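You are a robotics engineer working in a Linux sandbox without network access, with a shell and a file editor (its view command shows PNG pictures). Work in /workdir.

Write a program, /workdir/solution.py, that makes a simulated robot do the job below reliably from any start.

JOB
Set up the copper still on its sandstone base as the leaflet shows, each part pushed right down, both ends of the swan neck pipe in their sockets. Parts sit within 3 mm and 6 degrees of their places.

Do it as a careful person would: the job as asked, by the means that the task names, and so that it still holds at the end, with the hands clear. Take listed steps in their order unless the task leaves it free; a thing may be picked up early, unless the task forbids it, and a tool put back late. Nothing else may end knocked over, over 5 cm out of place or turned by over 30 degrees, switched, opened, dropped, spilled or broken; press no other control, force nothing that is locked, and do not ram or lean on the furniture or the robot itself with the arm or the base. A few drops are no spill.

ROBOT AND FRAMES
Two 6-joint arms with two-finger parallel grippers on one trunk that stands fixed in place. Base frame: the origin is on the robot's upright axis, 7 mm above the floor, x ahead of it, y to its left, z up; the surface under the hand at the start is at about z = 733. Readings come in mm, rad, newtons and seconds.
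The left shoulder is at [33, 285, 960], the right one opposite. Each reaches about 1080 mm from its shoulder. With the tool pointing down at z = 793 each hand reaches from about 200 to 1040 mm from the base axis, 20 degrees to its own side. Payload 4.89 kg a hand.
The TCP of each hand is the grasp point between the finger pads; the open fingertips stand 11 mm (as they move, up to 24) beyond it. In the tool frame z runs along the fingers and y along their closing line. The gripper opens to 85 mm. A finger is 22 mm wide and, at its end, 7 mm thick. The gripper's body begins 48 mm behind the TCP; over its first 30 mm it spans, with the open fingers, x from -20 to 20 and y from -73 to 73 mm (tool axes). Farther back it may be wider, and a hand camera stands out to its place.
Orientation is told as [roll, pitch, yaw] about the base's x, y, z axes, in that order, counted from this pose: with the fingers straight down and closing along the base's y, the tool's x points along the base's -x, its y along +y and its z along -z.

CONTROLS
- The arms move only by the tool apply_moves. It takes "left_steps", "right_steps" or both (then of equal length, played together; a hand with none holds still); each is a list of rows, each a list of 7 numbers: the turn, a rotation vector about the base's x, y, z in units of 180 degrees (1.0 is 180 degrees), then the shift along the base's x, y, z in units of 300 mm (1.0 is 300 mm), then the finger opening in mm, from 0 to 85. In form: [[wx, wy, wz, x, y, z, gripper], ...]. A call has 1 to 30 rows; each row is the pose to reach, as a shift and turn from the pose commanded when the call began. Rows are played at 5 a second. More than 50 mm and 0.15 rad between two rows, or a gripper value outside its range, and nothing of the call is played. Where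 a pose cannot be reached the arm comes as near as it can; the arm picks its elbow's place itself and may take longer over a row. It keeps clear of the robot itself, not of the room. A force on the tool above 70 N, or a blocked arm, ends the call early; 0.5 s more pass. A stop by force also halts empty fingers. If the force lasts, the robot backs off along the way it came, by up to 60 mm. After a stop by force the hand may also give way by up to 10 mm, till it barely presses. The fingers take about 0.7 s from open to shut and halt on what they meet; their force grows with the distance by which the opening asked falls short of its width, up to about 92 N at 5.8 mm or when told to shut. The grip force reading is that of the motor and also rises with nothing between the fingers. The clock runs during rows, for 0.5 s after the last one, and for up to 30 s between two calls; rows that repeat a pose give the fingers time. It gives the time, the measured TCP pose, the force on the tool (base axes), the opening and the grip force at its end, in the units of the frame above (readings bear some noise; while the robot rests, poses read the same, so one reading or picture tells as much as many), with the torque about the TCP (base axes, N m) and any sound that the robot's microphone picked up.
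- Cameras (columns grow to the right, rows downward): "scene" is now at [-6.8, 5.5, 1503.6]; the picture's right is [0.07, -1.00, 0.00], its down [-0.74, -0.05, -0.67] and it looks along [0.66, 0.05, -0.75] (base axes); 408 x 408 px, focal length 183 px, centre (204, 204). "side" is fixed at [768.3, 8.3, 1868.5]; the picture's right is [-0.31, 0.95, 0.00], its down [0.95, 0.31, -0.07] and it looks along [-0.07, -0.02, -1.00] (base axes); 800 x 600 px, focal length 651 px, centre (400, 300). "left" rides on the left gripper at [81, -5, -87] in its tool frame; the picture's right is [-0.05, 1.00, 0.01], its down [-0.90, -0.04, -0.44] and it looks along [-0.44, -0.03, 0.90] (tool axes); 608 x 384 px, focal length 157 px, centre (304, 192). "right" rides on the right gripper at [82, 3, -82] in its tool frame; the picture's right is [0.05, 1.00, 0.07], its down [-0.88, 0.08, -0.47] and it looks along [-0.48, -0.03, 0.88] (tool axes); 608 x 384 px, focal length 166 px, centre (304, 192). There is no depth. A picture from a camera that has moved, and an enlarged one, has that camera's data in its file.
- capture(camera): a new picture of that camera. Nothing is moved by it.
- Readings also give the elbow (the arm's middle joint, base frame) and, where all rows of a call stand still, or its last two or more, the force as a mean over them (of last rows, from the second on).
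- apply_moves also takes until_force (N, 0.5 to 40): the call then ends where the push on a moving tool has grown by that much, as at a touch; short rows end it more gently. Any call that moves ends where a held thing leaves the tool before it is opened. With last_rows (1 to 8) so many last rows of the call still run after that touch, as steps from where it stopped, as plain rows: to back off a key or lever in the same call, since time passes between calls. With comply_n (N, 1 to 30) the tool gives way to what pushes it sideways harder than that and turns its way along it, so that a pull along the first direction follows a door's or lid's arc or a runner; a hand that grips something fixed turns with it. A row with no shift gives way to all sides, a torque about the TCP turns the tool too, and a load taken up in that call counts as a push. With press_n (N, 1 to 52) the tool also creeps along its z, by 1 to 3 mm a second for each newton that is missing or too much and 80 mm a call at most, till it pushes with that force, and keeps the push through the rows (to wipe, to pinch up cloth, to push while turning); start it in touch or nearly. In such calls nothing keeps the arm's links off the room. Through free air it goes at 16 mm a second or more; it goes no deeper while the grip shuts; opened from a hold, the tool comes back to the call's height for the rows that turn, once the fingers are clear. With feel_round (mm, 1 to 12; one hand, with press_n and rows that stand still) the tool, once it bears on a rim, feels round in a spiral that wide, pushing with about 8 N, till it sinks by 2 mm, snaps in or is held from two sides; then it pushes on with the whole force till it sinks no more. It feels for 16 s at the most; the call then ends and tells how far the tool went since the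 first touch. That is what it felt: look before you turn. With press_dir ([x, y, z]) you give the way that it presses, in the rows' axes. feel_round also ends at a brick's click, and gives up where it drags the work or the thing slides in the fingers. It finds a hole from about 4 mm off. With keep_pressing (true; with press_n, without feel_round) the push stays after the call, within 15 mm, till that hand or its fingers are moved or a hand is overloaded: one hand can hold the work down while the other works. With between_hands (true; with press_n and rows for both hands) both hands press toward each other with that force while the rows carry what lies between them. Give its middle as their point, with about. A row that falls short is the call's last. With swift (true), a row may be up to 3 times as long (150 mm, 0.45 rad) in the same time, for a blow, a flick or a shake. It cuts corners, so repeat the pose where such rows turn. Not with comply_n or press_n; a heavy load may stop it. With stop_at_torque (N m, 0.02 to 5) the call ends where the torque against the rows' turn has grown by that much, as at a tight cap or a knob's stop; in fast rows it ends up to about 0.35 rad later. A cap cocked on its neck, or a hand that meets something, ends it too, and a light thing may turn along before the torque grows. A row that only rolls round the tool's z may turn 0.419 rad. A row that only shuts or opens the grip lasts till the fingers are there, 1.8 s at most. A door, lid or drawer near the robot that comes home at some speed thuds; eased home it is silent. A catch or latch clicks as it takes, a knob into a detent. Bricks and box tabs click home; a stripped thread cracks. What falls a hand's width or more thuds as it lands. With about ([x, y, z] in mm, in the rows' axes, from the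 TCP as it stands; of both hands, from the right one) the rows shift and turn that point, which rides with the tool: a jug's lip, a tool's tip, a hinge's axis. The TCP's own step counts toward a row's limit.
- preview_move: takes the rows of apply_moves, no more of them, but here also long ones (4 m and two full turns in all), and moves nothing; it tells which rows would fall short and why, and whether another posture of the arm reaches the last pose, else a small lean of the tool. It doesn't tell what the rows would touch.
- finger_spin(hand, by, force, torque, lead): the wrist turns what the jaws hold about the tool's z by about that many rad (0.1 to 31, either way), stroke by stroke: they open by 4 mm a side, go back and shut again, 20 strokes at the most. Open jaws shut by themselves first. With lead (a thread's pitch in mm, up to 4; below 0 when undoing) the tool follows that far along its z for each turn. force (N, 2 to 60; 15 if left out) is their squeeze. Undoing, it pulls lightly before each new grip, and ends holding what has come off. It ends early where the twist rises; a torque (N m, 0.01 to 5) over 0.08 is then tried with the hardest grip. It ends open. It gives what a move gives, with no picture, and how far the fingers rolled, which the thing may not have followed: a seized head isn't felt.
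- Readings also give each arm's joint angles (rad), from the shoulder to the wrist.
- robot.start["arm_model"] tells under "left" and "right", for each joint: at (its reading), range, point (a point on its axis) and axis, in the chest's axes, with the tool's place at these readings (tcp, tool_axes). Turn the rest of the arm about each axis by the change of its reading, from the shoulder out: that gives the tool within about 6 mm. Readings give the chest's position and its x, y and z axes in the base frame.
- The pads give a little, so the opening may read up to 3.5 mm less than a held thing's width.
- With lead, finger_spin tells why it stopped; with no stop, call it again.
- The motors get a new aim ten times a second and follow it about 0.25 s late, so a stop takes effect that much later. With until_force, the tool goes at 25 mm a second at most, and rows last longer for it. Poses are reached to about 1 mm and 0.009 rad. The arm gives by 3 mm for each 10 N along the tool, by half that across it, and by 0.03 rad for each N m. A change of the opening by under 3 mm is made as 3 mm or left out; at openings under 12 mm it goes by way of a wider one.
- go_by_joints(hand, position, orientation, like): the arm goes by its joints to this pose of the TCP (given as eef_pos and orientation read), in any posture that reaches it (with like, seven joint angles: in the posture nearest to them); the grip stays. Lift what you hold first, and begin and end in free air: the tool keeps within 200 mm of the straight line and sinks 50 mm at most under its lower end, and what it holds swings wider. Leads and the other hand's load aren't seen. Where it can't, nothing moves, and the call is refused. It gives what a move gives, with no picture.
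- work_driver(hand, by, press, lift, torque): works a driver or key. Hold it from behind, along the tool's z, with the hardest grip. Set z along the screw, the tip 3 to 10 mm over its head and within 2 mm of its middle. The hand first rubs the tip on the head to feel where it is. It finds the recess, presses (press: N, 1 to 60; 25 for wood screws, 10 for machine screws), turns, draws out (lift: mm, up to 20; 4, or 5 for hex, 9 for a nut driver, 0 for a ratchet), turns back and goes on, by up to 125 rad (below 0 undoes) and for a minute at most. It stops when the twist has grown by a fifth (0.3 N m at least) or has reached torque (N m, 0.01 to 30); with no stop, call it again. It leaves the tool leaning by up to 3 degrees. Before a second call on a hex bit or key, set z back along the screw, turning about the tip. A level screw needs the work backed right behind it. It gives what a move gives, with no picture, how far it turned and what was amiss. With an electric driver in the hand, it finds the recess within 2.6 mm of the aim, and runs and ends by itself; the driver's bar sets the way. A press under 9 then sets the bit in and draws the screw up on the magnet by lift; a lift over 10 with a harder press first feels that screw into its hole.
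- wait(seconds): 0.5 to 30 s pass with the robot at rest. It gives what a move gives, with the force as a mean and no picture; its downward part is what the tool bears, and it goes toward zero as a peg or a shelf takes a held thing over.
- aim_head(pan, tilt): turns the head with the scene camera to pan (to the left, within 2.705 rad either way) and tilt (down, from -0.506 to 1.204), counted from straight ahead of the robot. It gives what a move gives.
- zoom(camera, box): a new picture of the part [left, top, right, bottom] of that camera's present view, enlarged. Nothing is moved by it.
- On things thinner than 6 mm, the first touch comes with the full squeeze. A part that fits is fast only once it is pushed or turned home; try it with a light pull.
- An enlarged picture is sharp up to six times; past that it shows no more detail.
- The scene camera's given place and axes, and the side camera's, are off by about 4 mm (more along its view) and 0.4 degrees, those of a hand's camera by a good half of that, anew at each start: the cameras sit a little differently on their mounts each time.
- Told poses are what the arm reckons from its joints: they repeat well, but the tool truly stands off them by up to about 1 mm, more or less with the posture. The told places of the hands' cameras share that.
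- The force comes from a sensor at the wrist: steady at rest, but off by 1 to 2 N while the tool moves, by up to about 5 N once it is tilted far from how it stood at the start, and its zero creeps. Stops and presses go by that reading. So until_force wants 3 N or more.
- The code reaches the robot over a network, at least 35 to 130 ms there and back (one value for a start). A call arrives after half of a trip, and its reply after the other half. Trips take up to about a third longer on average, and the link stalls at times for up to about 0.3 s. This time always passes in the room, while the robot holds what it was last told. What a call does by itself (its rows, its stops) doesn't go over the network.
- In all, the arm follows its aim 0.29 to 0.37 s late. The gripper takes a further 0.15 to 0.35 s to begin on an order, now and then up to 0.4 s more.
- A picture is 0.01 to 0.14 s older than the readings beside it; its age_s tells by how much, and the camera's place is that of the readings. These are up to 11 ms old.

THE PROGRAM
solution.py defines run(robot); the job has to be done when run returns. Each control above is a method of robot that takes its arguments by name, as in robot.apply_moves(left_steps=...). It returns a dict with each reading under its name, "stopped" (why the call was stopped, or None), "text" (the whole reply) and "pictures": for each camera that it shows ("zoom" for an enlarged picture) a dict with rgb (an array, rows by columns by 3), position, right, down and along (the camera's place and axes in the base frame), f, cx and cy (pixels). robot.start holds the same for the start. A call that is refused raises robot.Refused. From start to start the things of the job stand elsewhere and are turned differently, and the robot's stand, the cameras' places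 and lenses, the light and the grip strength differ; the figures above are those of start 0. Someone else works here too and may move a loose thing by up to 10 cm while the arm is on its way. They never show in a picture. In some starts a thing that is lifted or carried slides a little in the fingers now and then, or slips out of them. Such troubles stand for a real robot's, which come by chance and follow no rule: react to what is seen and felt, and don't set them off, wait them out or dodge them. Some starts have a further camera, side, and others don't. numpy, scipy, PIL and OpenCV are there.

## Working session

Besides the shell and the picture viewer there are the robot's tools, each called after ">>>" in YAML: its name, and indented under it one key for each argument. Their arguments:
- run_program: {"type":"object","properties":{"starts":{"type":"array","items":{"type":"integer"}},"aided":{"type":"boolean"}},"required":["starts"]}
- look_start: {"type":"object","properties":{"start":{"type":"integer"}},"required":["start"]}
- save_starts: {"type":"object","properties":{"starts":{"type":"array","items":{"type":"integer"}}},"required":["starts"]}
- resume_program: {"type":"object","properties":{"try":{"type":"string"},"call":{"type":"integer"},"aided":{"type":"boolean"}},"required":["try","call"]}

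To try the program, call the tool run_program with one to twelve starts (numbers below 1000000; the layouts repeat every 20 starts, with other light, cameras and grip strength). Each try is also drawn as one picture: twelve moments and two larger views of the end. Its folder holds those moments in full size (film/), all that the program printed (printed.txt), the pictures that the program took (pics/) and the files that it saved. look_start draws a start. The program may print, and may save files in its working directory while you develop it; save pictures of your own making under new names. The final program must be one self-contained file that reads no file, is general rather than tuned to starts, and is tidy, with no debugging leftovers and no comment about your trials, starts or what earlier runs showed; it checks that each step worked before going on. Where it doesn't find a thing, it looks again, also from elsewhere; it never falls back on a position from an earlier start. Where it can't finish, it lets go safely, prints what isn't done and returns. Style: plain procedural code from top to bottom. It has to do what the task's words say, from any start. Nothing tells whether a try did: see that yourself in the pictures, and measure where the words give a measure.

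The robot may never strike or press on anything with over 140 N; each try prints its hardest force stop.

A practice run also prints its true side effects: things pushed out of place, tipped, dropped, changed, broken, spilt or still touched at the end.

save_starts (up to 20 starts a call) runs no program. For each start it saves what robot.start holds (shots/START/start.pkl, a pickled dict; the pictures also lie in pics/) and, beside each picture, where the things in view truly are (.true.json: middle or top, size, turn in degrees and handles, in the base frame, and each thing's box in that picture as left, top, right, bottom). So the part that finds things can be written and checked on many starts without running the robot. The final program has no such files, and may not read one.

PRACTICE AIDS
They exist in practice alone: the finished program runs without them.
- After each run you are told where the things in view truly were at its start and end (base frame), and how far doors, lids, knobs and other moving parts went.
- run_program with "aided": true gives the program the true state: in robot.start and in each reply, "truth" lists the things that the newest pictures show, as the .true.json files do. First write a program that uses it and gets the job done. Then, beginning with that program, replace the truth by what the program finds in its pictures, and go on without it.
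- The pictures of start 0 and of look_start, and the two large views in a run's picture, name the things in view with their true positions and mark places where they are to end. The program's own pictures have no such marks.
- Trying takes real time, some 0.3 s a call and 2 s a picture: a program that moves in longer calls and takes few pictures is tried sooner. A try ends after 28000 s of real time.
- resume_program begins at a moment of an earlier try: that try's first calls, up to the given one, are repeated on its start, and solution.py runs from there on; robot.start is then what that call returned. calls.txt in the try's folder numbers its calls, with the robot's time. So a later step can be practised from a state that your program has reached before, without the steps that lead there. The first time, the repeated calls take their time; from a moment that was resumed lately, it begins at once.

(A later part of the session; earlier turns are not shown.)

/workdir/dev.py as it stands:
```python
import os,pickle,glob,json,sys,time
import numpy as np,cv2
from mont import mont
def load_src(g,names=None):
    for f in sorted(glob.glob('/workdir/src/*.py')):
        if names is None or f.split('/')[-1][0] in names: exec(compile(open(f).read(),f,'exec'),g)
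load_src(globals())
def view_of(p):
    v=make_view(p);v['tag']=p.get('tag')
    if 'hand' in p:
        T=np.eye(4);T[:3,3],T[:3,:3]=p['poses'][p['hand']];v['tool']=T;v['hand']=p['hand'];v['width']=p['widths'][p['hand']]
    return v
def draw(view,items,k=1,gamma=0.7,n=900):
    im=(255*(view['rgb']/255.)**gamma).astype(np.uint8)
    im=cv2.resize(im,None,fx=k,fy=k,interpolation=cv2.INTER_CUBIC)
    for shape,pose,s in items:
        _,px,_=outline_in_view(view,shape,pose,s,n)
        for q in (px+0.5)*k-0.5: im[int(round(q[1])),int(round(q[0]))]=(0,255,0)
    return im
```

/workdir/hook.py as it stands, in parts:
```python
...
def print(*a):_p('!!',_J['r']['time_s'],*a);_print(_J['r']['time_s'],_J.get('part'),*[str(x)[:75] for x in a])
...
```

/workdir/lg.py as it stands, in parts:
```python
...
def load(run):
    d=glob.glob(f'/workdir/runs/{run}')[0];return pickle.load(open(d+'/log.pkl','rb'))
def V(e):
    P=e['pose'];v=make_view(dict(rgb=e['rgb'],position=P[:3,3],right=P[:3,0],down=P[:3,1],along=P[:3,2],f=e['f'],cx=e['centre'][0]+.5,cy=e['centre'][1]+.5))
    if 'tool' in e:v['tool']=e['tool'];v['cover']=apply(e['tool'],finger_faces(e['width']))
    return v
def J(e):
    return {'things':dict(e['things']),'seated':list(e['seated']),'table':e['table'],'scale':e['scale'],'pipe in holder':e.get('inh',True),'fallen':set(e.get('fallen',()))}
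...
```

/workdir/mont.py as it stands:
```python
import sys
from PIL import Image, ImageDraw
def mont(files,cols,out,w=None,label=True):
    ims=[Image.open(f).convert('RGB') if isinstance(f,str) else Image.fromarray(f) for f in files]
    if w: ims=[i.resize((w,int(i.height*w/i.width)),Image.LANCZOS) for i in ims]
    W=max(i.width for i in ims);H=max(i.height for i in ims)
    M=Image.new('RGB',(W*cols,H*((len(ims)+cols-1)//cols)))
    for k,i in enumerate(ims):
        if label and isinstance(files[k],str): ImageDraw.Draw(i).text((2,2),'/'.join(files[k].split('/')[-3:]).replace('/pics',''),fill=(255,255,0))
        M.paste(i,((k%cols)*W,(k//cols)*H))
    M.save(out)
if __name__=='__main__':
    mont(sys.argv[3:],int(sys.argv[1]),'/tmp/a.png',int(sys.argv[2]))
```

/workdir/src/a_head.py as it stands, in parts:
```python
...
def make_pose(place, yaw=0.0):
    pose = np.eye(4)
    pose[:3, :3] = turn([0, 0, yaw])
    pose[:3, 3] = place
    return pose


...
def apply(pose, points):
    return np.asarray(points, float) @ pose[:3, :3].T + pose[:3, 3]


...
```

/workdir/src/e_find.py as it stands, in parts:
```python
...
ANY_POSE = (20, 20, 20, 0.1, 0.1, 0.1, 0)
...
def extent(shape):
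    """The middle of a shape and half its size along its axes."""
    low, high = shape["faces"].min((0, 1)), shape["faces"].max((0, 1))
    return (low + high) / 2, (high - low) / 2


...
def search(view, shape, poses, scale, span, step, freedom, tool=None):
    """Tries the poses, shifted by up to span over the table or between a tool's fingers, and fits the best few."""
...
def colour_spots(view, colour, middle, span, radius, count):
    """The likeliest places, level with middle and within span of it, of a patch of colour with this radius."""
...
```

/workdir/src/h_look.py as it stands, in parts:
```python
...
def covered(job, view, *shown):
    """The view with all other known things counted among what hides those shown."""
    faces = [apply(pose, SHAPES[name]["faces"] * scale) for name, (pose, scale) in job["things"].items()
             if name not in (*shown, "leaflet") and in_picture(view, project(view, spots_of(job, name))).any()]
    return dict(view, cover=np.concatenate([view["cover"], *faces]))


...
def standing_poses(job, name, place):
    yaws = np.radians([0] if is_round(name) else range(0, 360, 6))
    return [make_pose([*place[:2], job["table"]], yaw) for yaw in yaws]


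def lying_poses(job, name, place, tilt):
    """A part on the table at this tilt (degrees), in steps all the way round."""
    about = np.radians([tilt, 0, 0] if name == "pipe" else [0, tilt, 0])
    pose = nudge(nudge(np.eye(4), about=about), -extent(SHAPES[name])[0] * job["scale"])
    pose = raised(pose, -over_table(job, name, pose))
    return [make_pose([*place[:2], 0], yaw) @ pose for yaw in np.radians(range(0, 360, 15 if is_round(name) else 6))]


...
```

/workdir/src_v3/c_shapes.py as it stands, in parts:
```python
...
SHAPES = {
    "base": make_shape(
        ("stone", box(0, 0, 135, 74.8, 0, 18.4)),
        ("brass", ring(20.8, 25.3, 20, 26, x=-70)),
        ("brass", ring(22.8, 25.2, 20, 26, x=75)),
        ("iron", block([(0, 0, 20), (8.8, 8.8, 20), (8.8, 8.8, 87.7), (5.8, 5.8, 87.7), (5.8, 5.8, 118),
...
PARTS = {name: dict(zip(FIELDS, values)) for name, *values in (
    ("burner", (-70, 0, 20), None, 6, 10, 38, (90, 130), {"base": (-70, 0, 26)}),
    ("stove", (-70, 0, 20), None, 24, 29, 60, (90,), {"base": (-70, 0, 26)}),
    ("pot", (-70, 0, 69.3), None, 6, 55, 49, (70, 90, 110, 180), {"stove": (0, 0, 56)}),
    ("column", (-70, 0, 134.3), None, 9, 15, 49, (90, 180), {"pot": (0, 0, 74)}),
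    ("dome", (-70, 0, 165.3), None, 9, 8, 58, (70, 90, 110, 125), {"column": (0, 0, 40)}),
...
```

```bash
cd /workdir && python3 lg.py 3 520 028_start174:42,43,44,45,46,47,48,49 028_start172:20
```

```text
(no output)
```

View /tmp/a.png

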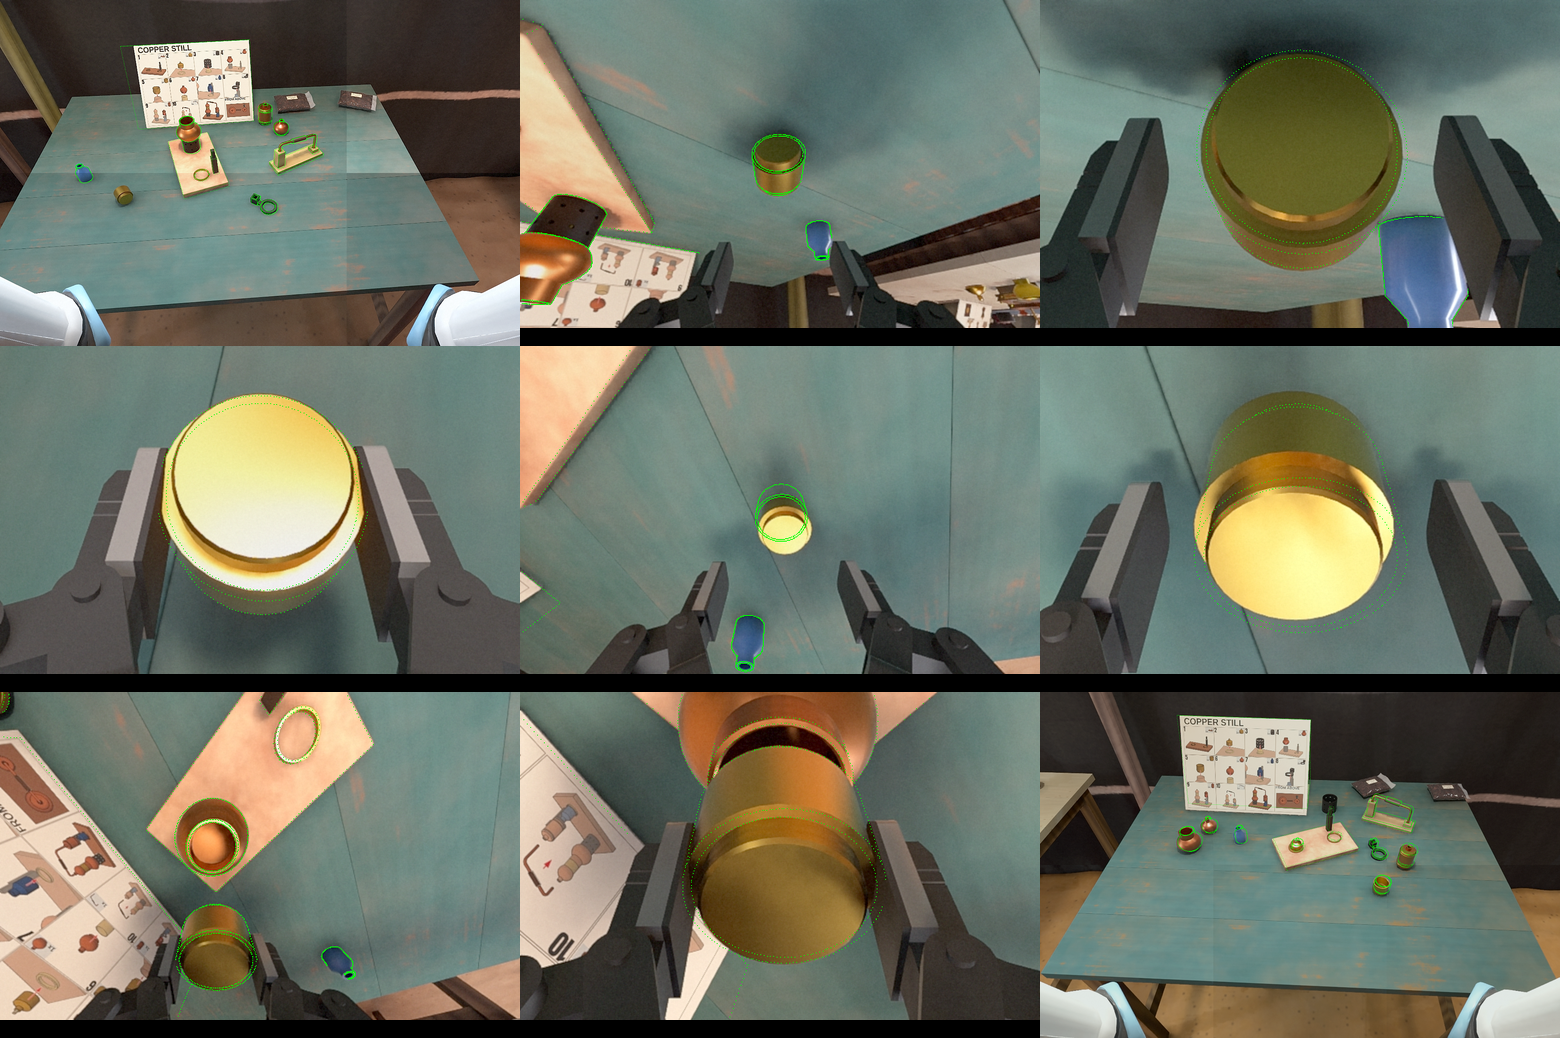

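```bash
cd /workdir && cat src/c_shapes.py src/e_find.py; cat lg.py
```

```text
def ring(inner, outer, low, high, x=0.0, y=0.0):
    return lathe([(inner, low), (outer, low), (outer, high), (inner, high), (inner, low)], x, y)


def bend(x, z, radius, start, end):
    return [(x + radius * np.cos(a), z + radius * np.sin(a)) for a in np.radians(np.linspace(start, end, 6))]


SHAPES = {
    "base": make_shape(
        ("stone", box(0, 0, 135, 74.8, 0, 18.4)),
        ("brass", ring(20.8, 25.3, 20, 26, x=-70)),
        ("brass", ring(22.8, 25.2, 20, 26, x=75)),
        ("iron", block([(0, 0, 20), (8.8, 8.8, 20), (8.8, 8.8, 87.7), (5.8, 5.8, 87.7), (5.8, 5.8, 118),
                        (0, 0, 118)], 75, 48))),
    "burner": make_shape(
        ("brass", lathe([(0, 1), (19, 1), (19, 22.2), (7, 27), (6, 33.2), (3, 33.2), (3, 40.2), (0, 40.2)]))),
    "stove": make_shape(("iron", lathe([(27.3, 0.3), (29.8, 0.3), (29.8, 56.2), (28, 56.2), (27.3, 0.3)]))),
    "pot": make_shape(
        ("copper", lathe([(0, 0), (26.3, 0), (26.3, 6), (30.5, 6), (33, 8), (37.5, 14), (41, 22), (42, 27),
                          (40.7, 33), (37.2, 40), (30.5, 47), (24.5, 52.2), (24.5, 73.8), (22.2, 73.8),
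                          (22.2, 8), (0, 8)]))),
    "column": make_shape(
        ("brass", lathe([(0, 0), (20.6, 0), (20.6, 9), (24.6, 9), (24.6, 39.9), (22.4, 39.9), (21.5, 12),
                          (18, 3), (0, 3)]))),
    "dome": make_shape(
        ("copper", lathe([(0, 0), (20.6, 0), (20.6, 9), (25.3, 9), (27.3, 13), (28.5, 17), (29.1, 21), (29, 25),
                          (28.3, 29), (26.1, 33), (22.6, 37), (16.5, 41), (8.8, 46), (8.5, 58.1), (6.7, 58.1),
                          (5.3, 46), (0, 46)]))),
    "flask": make_shape(
        ("blue", lathe([(0, 1), (21, 1), (21, 36.3), (11, 48), (11, 60.2), (7.8, 60.2), (7.8, 4), (0, 4)]))),
    "bracket": make_shape(
        ("iron", ring(18.8, 27.1, 0, 7.1, x=-48)),
        ("iron", block([(6.5, 6.5, 0), (10.9, 10.9, 0), (10.9, 10.9, 23.6), (6.5, 6.5, 23.6), (6.5, 6.5, 0)])),
        ("iron", box(-16.5, 0, 5.6, 7, 0, 7.1))),
    "cooler": make_shape(
        ("copper", lathe([(0, 0), (18, 0), (18, 10.3), (26, 10.3), (26, 72), (23, 75), (8.5, 75), (8.5, 87),
                          (6.7, 87), (5.3, 75), (0, 75)])),
        ("brass", ring(25, 26.7, 17, 20)),
        ("brass", ring(25, 26.7, 64.6, 67.4))),
    "pipe": make_shape(
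        ("copper", tube([(-72.5, 52)] + bend(-61.2, 79, 11.3, 180, 82.7) + bend(61.2, 63.4, 11.3, 82.7, 0)
                        + [(72.5, 0)], 4.4)),
        ("sleeve", tube([(-26.5, 86), (26.9, 79.2)], 8))),
    "holder": make_shape(
        ("wood", box(0, 0, 95, 30, 0, 12)),
        ("wood", box(-72.5, 0, 13.5, 13.5, 12, 78)),
        ("wood", box(72.5, 0, 13.5, 13.5, 12, 26))),
    "leaflet": make_shape(
        ("paper", block([(0, 0, 0), (212, 97, 0), (212, 1, 269), (0, 0, 269)]))),
}


# The parts in the leaflet's order. Each has its place on the base, its yaw against the base (None if it is round),
# how deep it goes in, how high over its foot the fingertips end, its width there, the tilts (degrees) at which
# it may lie when it has fallen over, and the mouths that take it (each a thing and a point of that).
FIELDS = ("place", "yaw", "depth", "tips", "width", "tilts", "mouths")
PARTS = {name: dict(zip(FIELDS, values)) for name, *values in (
    ("burner", (-70, 0, 20), None, 6, 10, 38, (90, 130), {"base": (-70, 0, 26)}),
    ("stove", (-70, 0, 20), None, 24, 29, 60, (90,), {"base": (-70, 0, 26)}),
    ("pot", (-70, 0, 69.3), None, 6, 55, 49, (70, 90, 110, 180), {"stove": (0, 0, 56)}),
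    ("column", (-70, 0, 134.3), None, 9, 15, 49, (90, 180), {"pot": (0, 0, 74)}),
    ("dome", (-70, 0, 165.3), None, 9, 8, 58, (70, 90, 110, 125), {"column": (0, 0, 40)}),
    ("flask", (75, 0, 20), None, 6, 17, 42, (90,), {"base": (75, 0, 26)}),
    ("bracket", (75, 48, 88), np.pi / 2, 30, 4, 22, (90, 195), {"base": (75, 48, 118)}),
    ("cooler", (75, 0, 84.4), None, 10, 43, 52, (90,), {"bracket": (-48, 0, 7)}),
    ("pipe", (2.5, 0, 160), 0.0, 12, 65, 16, (87, -87), {"dome": (0, 0, 58), "cooler": (0, 0, 87)}),
)}

# The bracket sags away from its post and takes the pipe along, so the upper parts are left this far toward the post.
TOWARD_POST = {"pot": 0.4, "column": 0.7, "dome": 1.0, "cooler": 0.8, "pipe": 1.2}

# ---------------------------------------------------------------- finding things in a picture

# Hue (degrees), saturation, and brightness as a share of the table's: each from, to.
COLOURS = {
    "stone": (5, 44, 0.33, 0.70, 0.85, 99), "wood": (12, 44, 0.33, 0.74, 0.45, 2.2),
    "paper": (-40, 100, -1, 0.38, 1.05, 99), "copper": (-10, 33, 0.57, 2, 0.15, 99),
    "brass": (28, 72, 0.50, 2, 0.20, 99), "blue": (203, 245, 0.44, 2, 0.15, 2.5),
    "iron": (-99, 999, -1, 2, -1, 0.42), "sleeve": (0, 45, 0.20, 0.72, 0.20, 1.0),
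}

# How far a pose may be off, as fit takes it.
STANDING = (20, 20, 0, 0, 0, 0.3, 0.003)
ANY_SIZE = (30, 30, 0, 0, 0, 0.3, 0.05)
CLOSE_UP = (2, 2, 0, 0, 0, 0.03, 0.01)
IN_SEAT = (3, 3, 0.3, 0.02, 0.02, 0.03, 0)
IN_HAND = (8, 0.5, 8, 0, 0.2, 0.003, 0)
FIRM_IN_HAND = (0.05, 0.5, 0.05, 0.0005, 0.0005, 0.003, 0)
ROLLED_IN_HAND = (0.05, 0.5, 0.05, 0.05, 0.0005, 0.04, 0)
ASKEW_IN_HAND = (8, 1, 8, 0.05, 0.2, 0.04, 0)
HEAD_ASKEW = (20, 20, 8, 0.004, 0.004, 0.007, 0)
SHIFTED = (5, 5, 0, 0, 0, 0, 0)
ANY_POSE = (20, 20, 20, 0.1, 0.1, 0.1, 0)

# Matches that need no second thought, that count in a search, that count where the thing was if it shows nowhere
# else, and that confirm a pose already known.
SURE, LIKELY, DIM, FAINT = 0.8, 0.6, 0.4, 0.33
SIZES = (0.93, 1.0, 1.07)


def make_view(picture):
    """A picture with its camera's pose and the maps that searches and fits work on."""
    pose = make_pose(picture["position"])
    pose[:3, :3] = Rotation.from_matrix(np.c_[picture["right"], picture["down"], picture["along"]]).as_matrix()
    smooth = cv2.GaussianBlur(picture["rgb"].astype(np.float32), (0, 0), 0.7)
    gx, gy = cv2.Sobel(smooth, -1, 1, 0) / 8, cv2.Sobel(smooth, -1, 0, 1) / 8
    xx, yy, xy = (gx * gx).sum(2), (gy * gy).sum(2), (gx * gy).sum(2)
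    grain = max(1.5, 1.5 * float(np.sqrt(np.median(xx + yy))))
    hue, saturation, value = cv2.split(cv2.cvtColor(smooth, cv2.COLOR_RGB2HSV))
    least = grain * np.clip(0.7 + value / 30, 0, 2.5)
    edges = np.dstack([xx - yy, 2 * xy]) / (xx + yy + least ** 2)[..., None]
    table = ((abs(hue - 160) < 85) | (saturation < 0.15)) & (value > 50)
    light = min(np.median(value[table]), 150) if table.mean() > 0.05 else 90
    hsv = np.dstack([(hue + 60) % 360 - 60, saturation, value / light])
    return {"rgb": picture["rgb"], "pose": pose, "f": picture["f"], "smooth": smooth, "grain": grain,
            "centre": np.array([picture["cx"], picture["cy"]]) - 0.5, "edges": edges, "hsv": hsv,
            "table": table.astype(np.float32), "cover": np.zeros((0, 3, 3)), "partners": [], "play": 0}


def likeness(hsv, colour, slack=0.5):
    """From 0 to 1, how well each pixel has one of the COLOURS."""
    low, high = np.array(COLOURS[colour], np.float32).reshape(3, 2).T
    like = np.clip(slack + np.minimum(hsv - low, high - hsv) / np.float32([8, 0.1, 0.15]), 0, 1).prod(-1)
    glint = (colour in ("copper", "brass")) & (hsv[..., 2] > 1.6) & (hsv[..., 0] < 75)
    return np.maximum(like, np.float32(0.6) * glint)


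def extent(shape):
    """The middle of a shape and half its size along its axes."""
    low, high = shape["faces"].min((0, 1)), shape["faces"].max((0, 1))
    return (low + high) / 2, (high - low) / 2


def agreement(edges, pixels, across):
    """From -1 to 1, how well the picture's edges at these pixels lie at right angles to across."""
    found = sample(edges, pixels)
    return found[..., 0] * (across[:, 0] ** 2 - across[:, 1] ** 2) + found[..., 1] * 2 * across.prod(1)


def match(view, shape, pose, scale):
    """From 0 to 1, how well the picture shows this shape at this pose, by its edges and its colours."""
    _, pixels, across = outline_in_view(view, shape, pose, scale, 300)
    if len(pixels) < 25:
        return 0.0
    near = pixels + np.array([-1, 0, 1])[:, None, None] * across
    edges = np.clip((agreement(view["edges"], near, across).max(0) - 0.25) / 0.45, 0, 1).mean()
    eye, faces = view["pose"][:3, 3], apply(pose, shape["faces"] * scale)
    spots, index = scatter(faces, np.maximum(-np.linalg.det(faces - eye), 0), 150)
    pixels = project(view, spots)
    shown = in_picture(view, pixels) & ~hidden(spots, np.r_[faces, view["cover"]], eye)
    if not shown.any():
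        return 0.0
    hsv = view["hsv"][tuple(pixels[shown, ::-1].round().astype(int).T)]
    wanted = shape["colours"][index][shown]
    share = sum(likeness(hsv[wanted == colour], colour, 1.5).sum() for colour in set(wanted)) / len(wanted)
    return float(edges * min(1.0, 0.35 + share))


def bare_share(view, shape, pose, scale):
    """How much of a shape's outline is in the picture and hidden by nothing else."""
    whole = outline(shape, apply(np.linalg.inv(pose), view["pose"][:3, 3]) / scale, 160)[0]
    return len(outline_in_view(view, shape, pose, scale, 160)[0]) / len(whole)


def best_of(findings):
    return max(findings, key=lambda finding: finding[0], default=(0.0, None, None))


def track(view, shape, pose, scale, freedom, reach_mm, frame=None):
    """Fits a pose that is nearly right to a view and its partners. Gives a finding: match, pose and scale."""
    views = [dict(each) for each in (view, *view["partners"])]
    pose, scale = fit(views, shape, pose, scale, freedom, reach_mm, frame)
    return np.mean([match(each, shape, pose, scale) for each in views]), pose, scale


def search(view, shape, poses, scale, span, step, freedom, tool=None):
    """Tries the poses, shifted by up to span over the table or between a tool's fingers, and fits the best few."""
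    marks = np.arange(-np.ceil(span / step), np.ceil(span / step) + 1) * step
    axes = np.eye(3)[:2] if tool is None else tool[:3, [0, 2]].T
    shifts = np.stack(np.meshgrid(marks, marks), -1).reshape(-1, 2) @ axes
    depth = max(apply(np.linalg.inv(view["pose"]) @ poses[0], extent(shape)[0] * scale)[2], 50)
    edges = cv2.GaussianBlur(view["edges"], (0, 0), max(0.6 * step * view["f"] / depth, 0.5))
    tried = []
    for pose in poses:
        points, _, across = outline_in_view(view, shape, pose, scale, 160)
        if len(points) >= 15:
            pixels = project(view, points + shifts[:, None])
            scores = (agreement(edges, pixels, across) * in_picture(view, pixels)).sum(1) / (len(points) + 20)
            tried.append((-scores.max(), len(tried), make_pose(shifts[scores.argmax()]) @ pose))
    return best_of(track(view, shape, pose, scale, freedom, step, tool) for _, _, pose in sorted(tried)[:6])


def colour_spots(view, colour, middle, span, radius, count):
    """The likeliest places, level with middle and within span of it, of a patch of colour with this radius."""
    step = max(radius / 6, 3.0)
    marks = np.arange(-span - 2 * radius, span + 2 * radius, step)
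    places = middle + np.stack(np.meshgrid(marks, marks, [0.0]), -1)[:, :, 0]
    pixels = project(view, places)
    free = np.ones(view["rgb"].shape[:2], np.uint8)
    for corners in np.clip(project(view, view["cover"]), -9999, 9999).astype(np.int32):
        cv2.fillConvexPoly(free, corners, 0)
    patch = sample(likeness(view["hsv"], colour) * free, pixels) * in_picture(view, pixels)
    patch = cv2.GaussianBlur(patch, (0, 0), 0.8 * radius / step) * (radius / step) ** 2 / 4
    xx, yy, xy = (cv2.Sobel(patch, -1, *order) for order in ((2, 0), (0, 2), (1, 1)))
    blob = -(xx + yy) / 2 - np.hypot((xx - yy) / 2, xy)
    peaks = (blob == cv2.dilate(blob, np.ones((7, 7)))) & (blob > 0.03)
    peaks &= np.linalg.norm(places - middle, axis=-1) <= span
    on_table = cv2.GaussianBlur(sample(view["table"], pixels) * in_picture(view, pixels), (0, 0), 1.5 * radius / step)
    return places[peaks][np.argsort(-(blob * (0.02 + on_table ** 2))[peaks])[:count]]


def find(view, shape, poses, scale, span, freedom, count=8, taken=()):
    """Looks for a shape in any of these poses, with its middle within span of the first one's and off those taken."""
    middle, half = (scale * value for value in extent(shape))
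    radius = np.sqrt(np.prod(np.sort(half)[1:]))
    best = best_of([])
    for spot in colour_spots(view, shape["colours"][0], apply(poses[0], middle), span, radius, count):
        there = [make_pose((spot - apply(pose, middle)) * [1, 1, 0]) @ pose for pose in poses]
        score, pose, size = search(view, shape, there, scale, 0.7 * half.max(), half.max() / 16, freedom)
        if score > best[0] and all(np.linalg.norm(apply(pose, middle) - other) > 25 for other in taken):
            best = best_of([best, (score * min(1, 0.3 + bare_share(view, shape, pose, size)), pose, size)])
        if best[0] > SURE:
            break
    return best
from dev import *
np.set_printoptions(precision=2,suppress=True,linewidth=170)
def load(run):
    d=glob.glob(f'/workdir/runs/{run}')[0];return pickle.load(open(d+'/log.pkl','rb'))
def V(e):
    P=e['pose'];v=make_view(dict(rgb=e['rgb'],position=P[:3,3],right=P[:3,0],down=P[:3,1],along=P[:3,2],f=e['f'],cx=e['centre'][0]+.5,cy=e['centre'][1]+.5))
    if 'tool' in e:v['tool']=e['tool'];v['cover']=apply(e['tool'],finger_faces(e['width']))
    return v
def J(e):
    return {'things':dict(e['things']),'seated':list(e['seated']),'table':e['table'],'scale':e['scale'],'pipe in holder':e.get('inh',True),'fallen':set(e.get('fallen',()))}
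def show(e,outl=True,k=1):
    th=dict(e['things'])
    if e.get('holds'):th[e['holds']]=(e['tool']@e['load'],th[e['holds']][1])
    v=V(e);im=(255*(v['rgb']/255.)**0.7).astype(np.uint8);im=cv2.resize(im,None,fx=k,fy=k,interpolation=cv2.INTER_CUBIC)
    for n in th if outl else []:
        _,px,_=outline_in_view(covered({'things':th},v,n),SHAPES[n],*th[n],500)
        for q in (px+0.5)*k-0.5: im[int(round(q[1])),int(round(q[0]))]=(0,255,0)
    return im
if __name__=='__main__':
    ims=[]
    for a in sys.argv[3:]:
        r,ids=a.split(':');L=load(r)
        ims+=[show(L[int(i.rstrip('n'))],not i.endswith('n')) for i in ids.split(',')]
    mont(ims,int(sys.argv[1]),'/tmp/a.png',int(sys.argv[2]))
```

```bash
cd /workdir && awk '/!! 633.8/,/!! 742/' runs/028_start173/trace.txt | cut -c1-150 | grep -v "bare\|check_seated"; echo; grep "SEATED\|CENTRE\|END\|!!" runs/028_start175/trace.txt | cut -c1-100 | tail -52
```

```text
!! 633.8 Trouble: DROP [([839.0, -73.0, 754.0], 100)].
    116 refind T base 0.95 [-1.1  0.1  0. ] 0.999
    SEATED dome True [-0.2  1.5] tilt 0.5
    118 refind T base 0.92 [ 0.5 -0.5 -0. ] 1.000
    SEATED cooler True [ 0.4 -0.6] tilt 1.1
    120 align_head base 0.96 [ 0.1 -0.3 -0. ] 1.000
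    120 find_lost pipe 0.04 [-4.8  1.1 -0. ] 1.000
    120 FIND pipe 0.53 [1101.2  652.8  730. ] 2
    121 FIND pipe 0.51 [740.4 720.1 741.3] 87
    122 FIND pipe 0.33 [193.6 -93.4 747.4] 94
    123 FIND pipe 0.55 [1072.8  -76.7  711.3] 4
    124 FIND pipe 0.58 [985.4 693.1 726.1] 3
    125 FIND pipe 0.44 [286.5 -91.4 738.3] 3
    126 FIND pipe 0.61 [126.   97.5 738.5] 86
691.5 GRIP pipe right [223.7 128.2 773.4] yaw 78 lean -3
    127 refind T pipe 0.11 [-0.  -0.1 -2.4] 1.000
    127 refind pipe 0.13 [-20.1   4.5   2.3] 1.000
    127 FIND pipe 0.00
!! 697.1 Trouble: the pipe is not where it was.
    128 align_head base 0.96 [-0.2 -0.1  0.2] 1.000
    128 find_lost pipe 0.04 [-4.7  0.9 -0. ] 1.000
    128 FIND pipe 0.51 [1104.8  655.1  729.5] 1
    129 FIND pipe 0.50 [804.5 638.5 748.8] 2
    130 FIND pipe 0.33 [193.2 -93.2 743.7] 93
    131 FIND pipe 0.55 [1071.6  -73.6  718.6] 5
    132 FIND pipe 0.70 [1071.3  609.9  779.5] 6
!! 735.5 Trouble: no hand can take the pipe where it is to go.
!! 742.6 Trouble: no hand can take the pipe where it is to go.

    SEATED stove True [ 0.4 -1.1] tilt 0.7
    CENTRE [0. 0. 0.] [0. 0. 0.]
    SEATED pot True [-0.8 -0.5] tilt 0.1
!! 230.0 Trouble: DROP [([616.0, -272.0, 768.0], 0)].
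    SEATED pot True [-0.5 -0.7] tilt 0.4
    SEATED pot True [-0.8 -0.7] tilt 0.7
    CENTRE [0.6 1.3 0.2] [ 0.2  0.9 -0.8]
    SEATED column True [0.3 1.1] tilt 0.2
!! 286.0 Trouble: DROP [([800.0, -40.0, 781.0], 61)].
    SEATED column True [0.2 0.8] tilt 0.7
    SEATED column True [-0.   1.4] tilt 0.4
    CENTRE [0. 0. 0.] [0. 0. 0.]
    SEATED dome True [-0.2  1.9] tilt 0.1
!! 384.4 Trouble: DROP [([726.0, 115.0, 779.0], 0)].
    SEATED dome True [-0.4  1.4] tilt 0.5
    CENTRE [-0.4 -1.4  0. ] [ 0.1 -0.4 -0.5]
    SEATED flask True [-0.5 -1.1] tilt 0.1
!! 441.6 Trouble: DROP [([471.0, -169.0, 760.0], 0)].
    SEATED dome True [-0.7  1.4] tilt 0.5
    SEATED flask True [-0.6 -1.1] tilt 0.6
    CENTRE [0. 0. 0.] [0. 0. 0.]
    SEATED bracket True [0.  0.3] tilt 0.6
!! 509.6 Trouble: DROP [([443.0, 172.0, 775.0], 90)].
    SEATED dome True [-0.6  1.1] tilt 0.3
    SEATED bracket True [0.5 0.2] tilt 0.4
!! 560.8 Trouble: the cooler is nowhere to be seen.
!! 604.7 Trouble: the cooler is nowhere to be seen.
!! 636.7 Trouble: the right hand fell short.
    SEATED bracket True [1.  0.5] tilt 1.9
    CENTRE [0.7 0.6 0.2] [ 0.2 -0.2 -1.3]
    SEATED cooler True [ 0.3 -0. ] tilt 1.2
!! 708.5 Trouble: DROP [([665.0, -106.0, 754.0], 87)].
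    SEATED dome True [-0.8  1.6] tilt 0.6
    SEATED cooler True [-0.1  0.1] tilt 1.8
!! 748.8 Trouble: stopped in row 6 (right hand): the held thing left the tool; the commanded pose is
    SEATED dome True [-0.6  1.2] tilt 0.7
    SEATED cooler True [ 0.1 -0.3] tilt 1.2
!! 784.5 Trouble: the pipe is not where it was.
    SEATED dome True [-0.2  1.9] tilt 0.5
    SEATED cooler True [-0.1  0.4] tilt 1.2
    CENTRE [ 3.6 -3.2  1. ] [2.  0.4 1.4]
    SEATED pipe True [ 0.4 -1.9] tilt 2.6
!! 879.6 The still is set up.
END burner 0.03 -0.02 0.03 0 192.0
END stove -0.39 -1.37 -0.4 0 -4.0
END pot -1.28 -1.83 -0.75 0 267.0
END column 0.07 -2.25 -0.35 0 78.0
END dome 0.54 -3.14 -0.51 0 235.0
END flask -0.29 -0.06 -0.51 0 25.0
END bracket -0.18 0.08 -0.69 2 0.0
END cooler 0.6 0.41 -0.41 2 221.0
END pipe 0.59 -2.48 -0.32 2 0.0
```

```bash
cd /workdir && tail -62 runs/028_start175/trace.txt | head -52 | cut -c1-130 | grep -v "bare\|check_seated\|align"; awk '/!! 509.6/,/!! 636/' runs/028_start175/trace.txt | cut -c1-150 | grep  "FIND\|GRIP"; python3 lg.py 3 520 028_start173:120n,123n,124n,125n,126n,132n
```

```text
    lower 8 False z 776.0 dev [ 0.1 -0.1 -0.1] [0.4, 0.2, -0.1]
    147 take T pipe 0.92 [ 0.   1.1 -1.8] 1.000
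    147 take pipe 0.92 [0. 0. 0.] 1.000
    ease dev [ 0.1 -0.3  0.3]
    148 check_load T pipe 0.95 [-1.9  0.6 -0.8] 1.000
    148 check_load pipe 0.95 [ 5.1 -2.3  2. ] 1.000
    148 check_load pipe 0.94 [-0.1  0.1 -0.2] 1.000
    load change [-1.9  0.2  1. ] [ 0.5 -1.6  0.6] w 9.6
818.5 GRIP pipe left [ 478.7    3.5 1081.7] yaw 2 lean -4
    ease dev [ 0.8  0.3 -0.1]
    150 check_load T pipe 0.76 [ 1.8 -1.1  0. ] 1.000
    150 check_load pipe 0.88 [19.5 32.4 13.8] 1.000
    150 check_load pipe 0.85 [16.3 33.  13.6] 1.000
    150 check_load pipe 0.88 [ 0.6 -0.4  0.8] 1.000
    150 check_load pipe 0.86 [-4.   0.7  1.5] 1.000
    load change [-0.1  3.4 -1.9] [-2.1 -0.3  0.3] w 16.4
    150 refind T base 0.89 [-1.9  1.1 -0. ] 0.999
    SEATED dome True [-0.2  1.9] tilt 0.5
    SEATED cooler True [-0.1  0.4] tilt 1.2
    152 check_load T pipe 0.82 [-0.1  0.1 -0. ] 1.000
    152 check_load pipe 0.86 [14.  33.6 11.8] 1.000
    152 check_load pipe 0.86 [17.2 32.8 11.9] 1.000
    152 check_load pipe 0.86 [ 0.2  0.  -0.1] 1.000
    152 check_load pipe 0.86 [-0.9  0.4  0. ] 1.000
    load change [ 0.  -0.1  0. ] [0. 0. 0.] w 16.4
    ease dev [ 0.2  0.2 -0.5]
    lower 4 True z 1018.5 dev [ 0.5 -0.5  0. ] [0.3, 0.3, 1.2]
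    lower 6 True z 1016.6 dev [0.3 0.2 0. ] [0.6, 0.3, -0.3]
    lower 9 True z 1013.8 dev [-0.2 -0.1  0. ] [0.7, 0.1, 0.9]
866.0 STOP stopped in row 2 (left hand): it sank and bears again, or is held from two sides [(array([ 565.6,  -14.2, 1007.3]), 16.
866.0 EXTRA {'the left tool went since the first touch': [3.9, 0.4, -6.1]}
    FEEL [ 4.3  0.9 -6.5]
    lower 15 True z 1007.1 dev [ 0.  -0.9  0. ] [0.2, 0.3, 0.5]
    HIGH pipe -0.3 867.8
    153 refind T base 0.92 [ 0.  -0.2  0. ] 0.999
    ease dev [0.6 0.1 0.7]
    CENTRE [ 3.6 -3.2  1. ] [2.  0.4 1.4]
    SEATED pipe True [ 0.4 -1.9] tilt 2.6
    98 FIND cooler 0.51 [951.   82.8 772.3] 87
    99 FIND cooler 0.46 [430.3 144.1 760.3] 92
    100 FIND cooler 0.39 [949.6 356.9 762.9] 91
    101 FIND cooler 0.49 [937.   79.7 771.4] 87
    102 FIND cooler 0.53 [957.9  65.  782.2] 92
    103 FIND cooler 0.30 [ 610.1 -624.6  762.9] 88
    104 FIND cooler 0.46 [417.6 113.8 779.5] 90
    105 FIND cooler 0.54 [1008.6  107.5  769.9] 85
    106 FIND cooler 0.54 [875.3  67.2 770.7] 90
    107 FIND cooler 0.51 [952.3  83.5 771.1] 86
    108 FIND cooler 0.46 [855.2 621.6 782. ] 90
    109 FIND cooler 0.40 [936.3 353.2 765.6] 87
    110 FIND cooler 0.53 [924.1  41.2 776.8] 97
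    111 FIND cooler 0.50 [923.7 100.7 777.8] 89
    112 FIND cooler 0.32 [ 608.6 -616.2  766.6] 90
    113 FIND cooler 0.48 [470.1 190.7 777.3] 93
    114 FIND cooler 0.51 [893.7 174.6 779.7] 89
    115 FIND cooler 0.51 [877.8  73.2 767.3] 91
    116 FIND cooler 0.50 [954.3  83.5 769.6] 86
    117 FIND cooler 0.47 [852.  620.9 781.1] 90
    118 FIND cooler 0.60 [483.2 149.1 773.6] 90
620.2 GRIP cooler right [424.9 182.8 783.6] yaw 150 lean 47
    119 FIND cooler 0.45 [470.4 242.8 782. ] 94
634.0 GRIP cooler right [424.4 183.  783.3] yaw 150 lean 47
```

View /tmp/a.png

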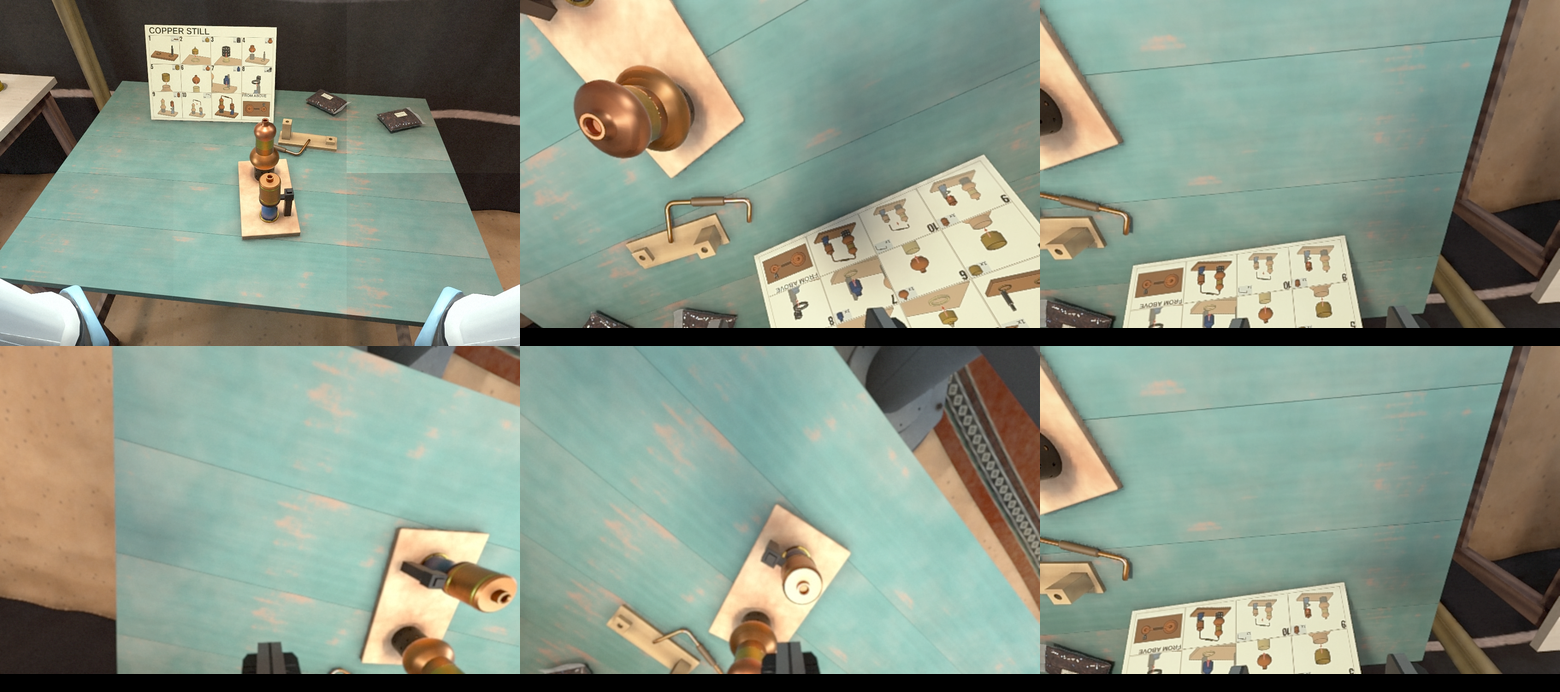

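```bash
cd /workdir && python3 lg.py 3 520 028_start175:98n,99n,100n,104n,118n,119n; awk '/!! 636.7/,/!! 708/' runs/028_start175/trace.txt | cut -c1-150 | head -12
```

```text
!! 636.7 Trouble: the right hand fell short.
636.7 GRIP cooler right [426.1 181.9 785. ] yaw -30 lean -33
    120 refind T cooler 0.83 [ 1.7 -0.7 -1.4] 1.000
    120 refind T base 0.96 [-0.6  0.9 -0. ] 0.999
    120 refind T holder 0.92 [-2.   2.7 -0. ] 1.000
645.7 GRIP cooler right [426.2 182.  785.2] yaw -30 lean -33
    lower 8 False z 784.9 dev [-0.2  0.1 -0.3] [0.9, -0.3, -0.4]
    121 take T cooler 0.88 [ 1.  -0.7 -0.4] 1.000
    121 take cooler 0.88 [-0.  0. -0.] 1.000
    ease dev [-0.1  0.2  0.3]
    122 check_load T cooler 0.94 [ 0.2  0.6 -0.2] 1.000
    122 check_load cooler 0.94 [-0.2 11.4  9. ] 1.000
```

View /tmp/a.png

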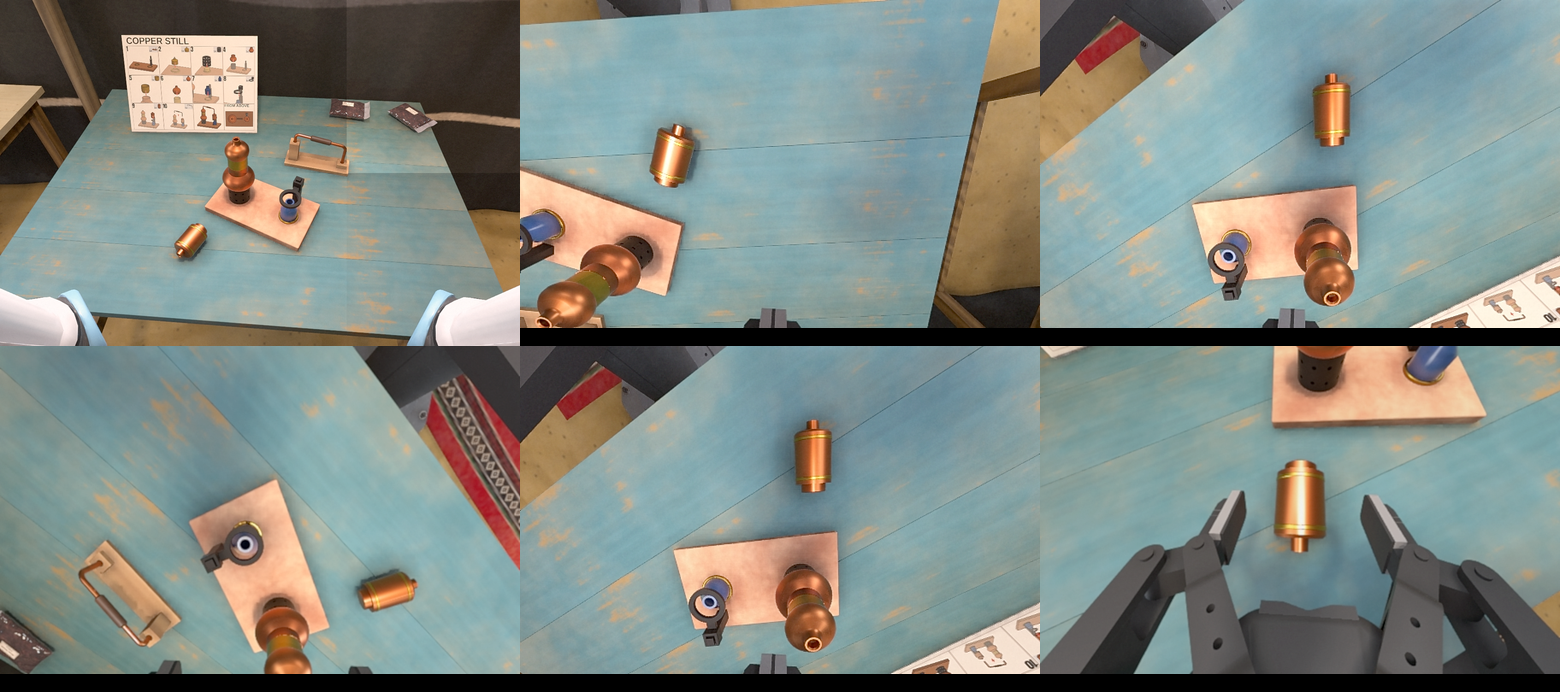

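```bash
cd /workdir && cat dev.py | head -20; cat > t15.py <<'E'
from lg import *
L=load('028_start175')
for i in (98,99,100):
    e=L[i];job=J(e);job['empty']=[];v=V(e);name='cooler';print(i,list(job['things']),job['fallen'])
    bare=covered(job,v,name);shape=SHAPES[name];scale=job['scale']
    poses=standing_poses(job,name,[700,0])+[p for t in PARTS[name]['tilts'] for p in lying_poses(job,name,[700,0],t)]
    middle,half=(scale*x for x in extent(shape));radius=np.sqrt(np.prod(np.sort(half)[1:]))
    for spot in colour_spots(bare,shape['colours'][0],apply(poses[0],middle),750,radius,8)[:3]:
        there=[make_pose((spot-apply(p,middle))*[1,1,0])@p for p in poses]
        s,p,_=search(bare,shape,there,scale,.7*half.max(),half.max()/16,ANY_POSE)
        print(spot,round(s,2),apply(p,middle),p[:3,2])
E
python3 t15.py
```

```text
import os,pickle,glob,json,sys,time
import numpy as np,cv2
from mont import mont
def load_src(g,names=None):
    for f in sorted(glob.glob('/workdir/src/*.py')):
        if names is None or f.split('/')[-1][0] in names: exec(compile(open(f).read(),f,'exec'),g)
load_src(globals())
def view_of(p):
    v=make_view(p);v['tag']=p.get('tag')
    if 'hand' in p:
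        T=np.eye(4);T[:3,3],T[:3,:3]=p['poses'][p['hand']];v['tool']=T;v['hand']=p['hand'];v['width']=p['widths'][p['hand']]
    return v
def draw(view,items,k=1,gamma=0.7,n=900):
    im=(255*(view['rgb']/255.)**gamma).astype(np.uint8)
    im=cv2.resize(im,None,fx=k,fy=k,interpolation=cv2.INTER_CUBIC)
    for shape,pose,s in items:
        _,px,_=outline_in_view(view,shape,pose,s,n)
        for q in (px+0.5)*k-0.5: im[int(round(q[1])),int(round(q[0]))]=(0,255,0)
    return im
98 ['leaflet', 'base', 'holder', 'pipe', 'burner', 'stove', 'pot', 'column', 'dome', 'flask', 'bracket'] {'bracket', 'flask', 'column', 'cooler', 'burner', 'stove', 'dome', 'pot'}
[428.99 172.06 793.66] 0.43 [435.14 160.33 769.25] [-0.68 -0.73 -0.03]
[ 267.33 -420.69  793.66] 0.25 [ 247.85 -405.19  779.35] [0.71 0.7  0.02]
[273.32 435.5  793.66] 0.22 [253.47 439.39 772.36] [ 0.87 -0.48 -0.09]
99 ['leaflet', 'base', 'holder', 'pipe', 'burner', 'stove', 'pot', 'column', 'dome', 'flask', 'bracket'] {'bracket', 'flask', 'column', 'cooler', 'burner', 'stove', 'dome', 'pot'}
[446.95 178.04 793.66] 0.46 [452.5  184.23 758.84] [ 0.48  0.87 -0.03]
[764.28 615.12 793.66] 0.35 [803.09 632.88 773.62] [-0.84  0.54 -0.08]
[411.03 674.99 793.66] 0.34 [381.67 666.41 787.74] [ 0.99 -0.08  0.07]
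100 ['leaflet', 'base', 'holder', 'pipe', 'burner', 'stove', 'pot', 'column', 'dome', 'flask', 'bracket'] {'bracket', 'flask', 'column', 'cooler', 'burner', 'stove', 'dome', 'pot'}
[446.95 172.06 793.66] 0.38 [441.68 168.92 778.47] [ 0.26  0.96 -0.01]
[225.42 -31.52 793.66] 0.22 [234.93 -24.1  784.04] [-0.98  0.21  0.04]
[884.03 225.94 793.66] 0.36 [916.63 249.84 777.74] [-0.18  0.98 -0.03]
```

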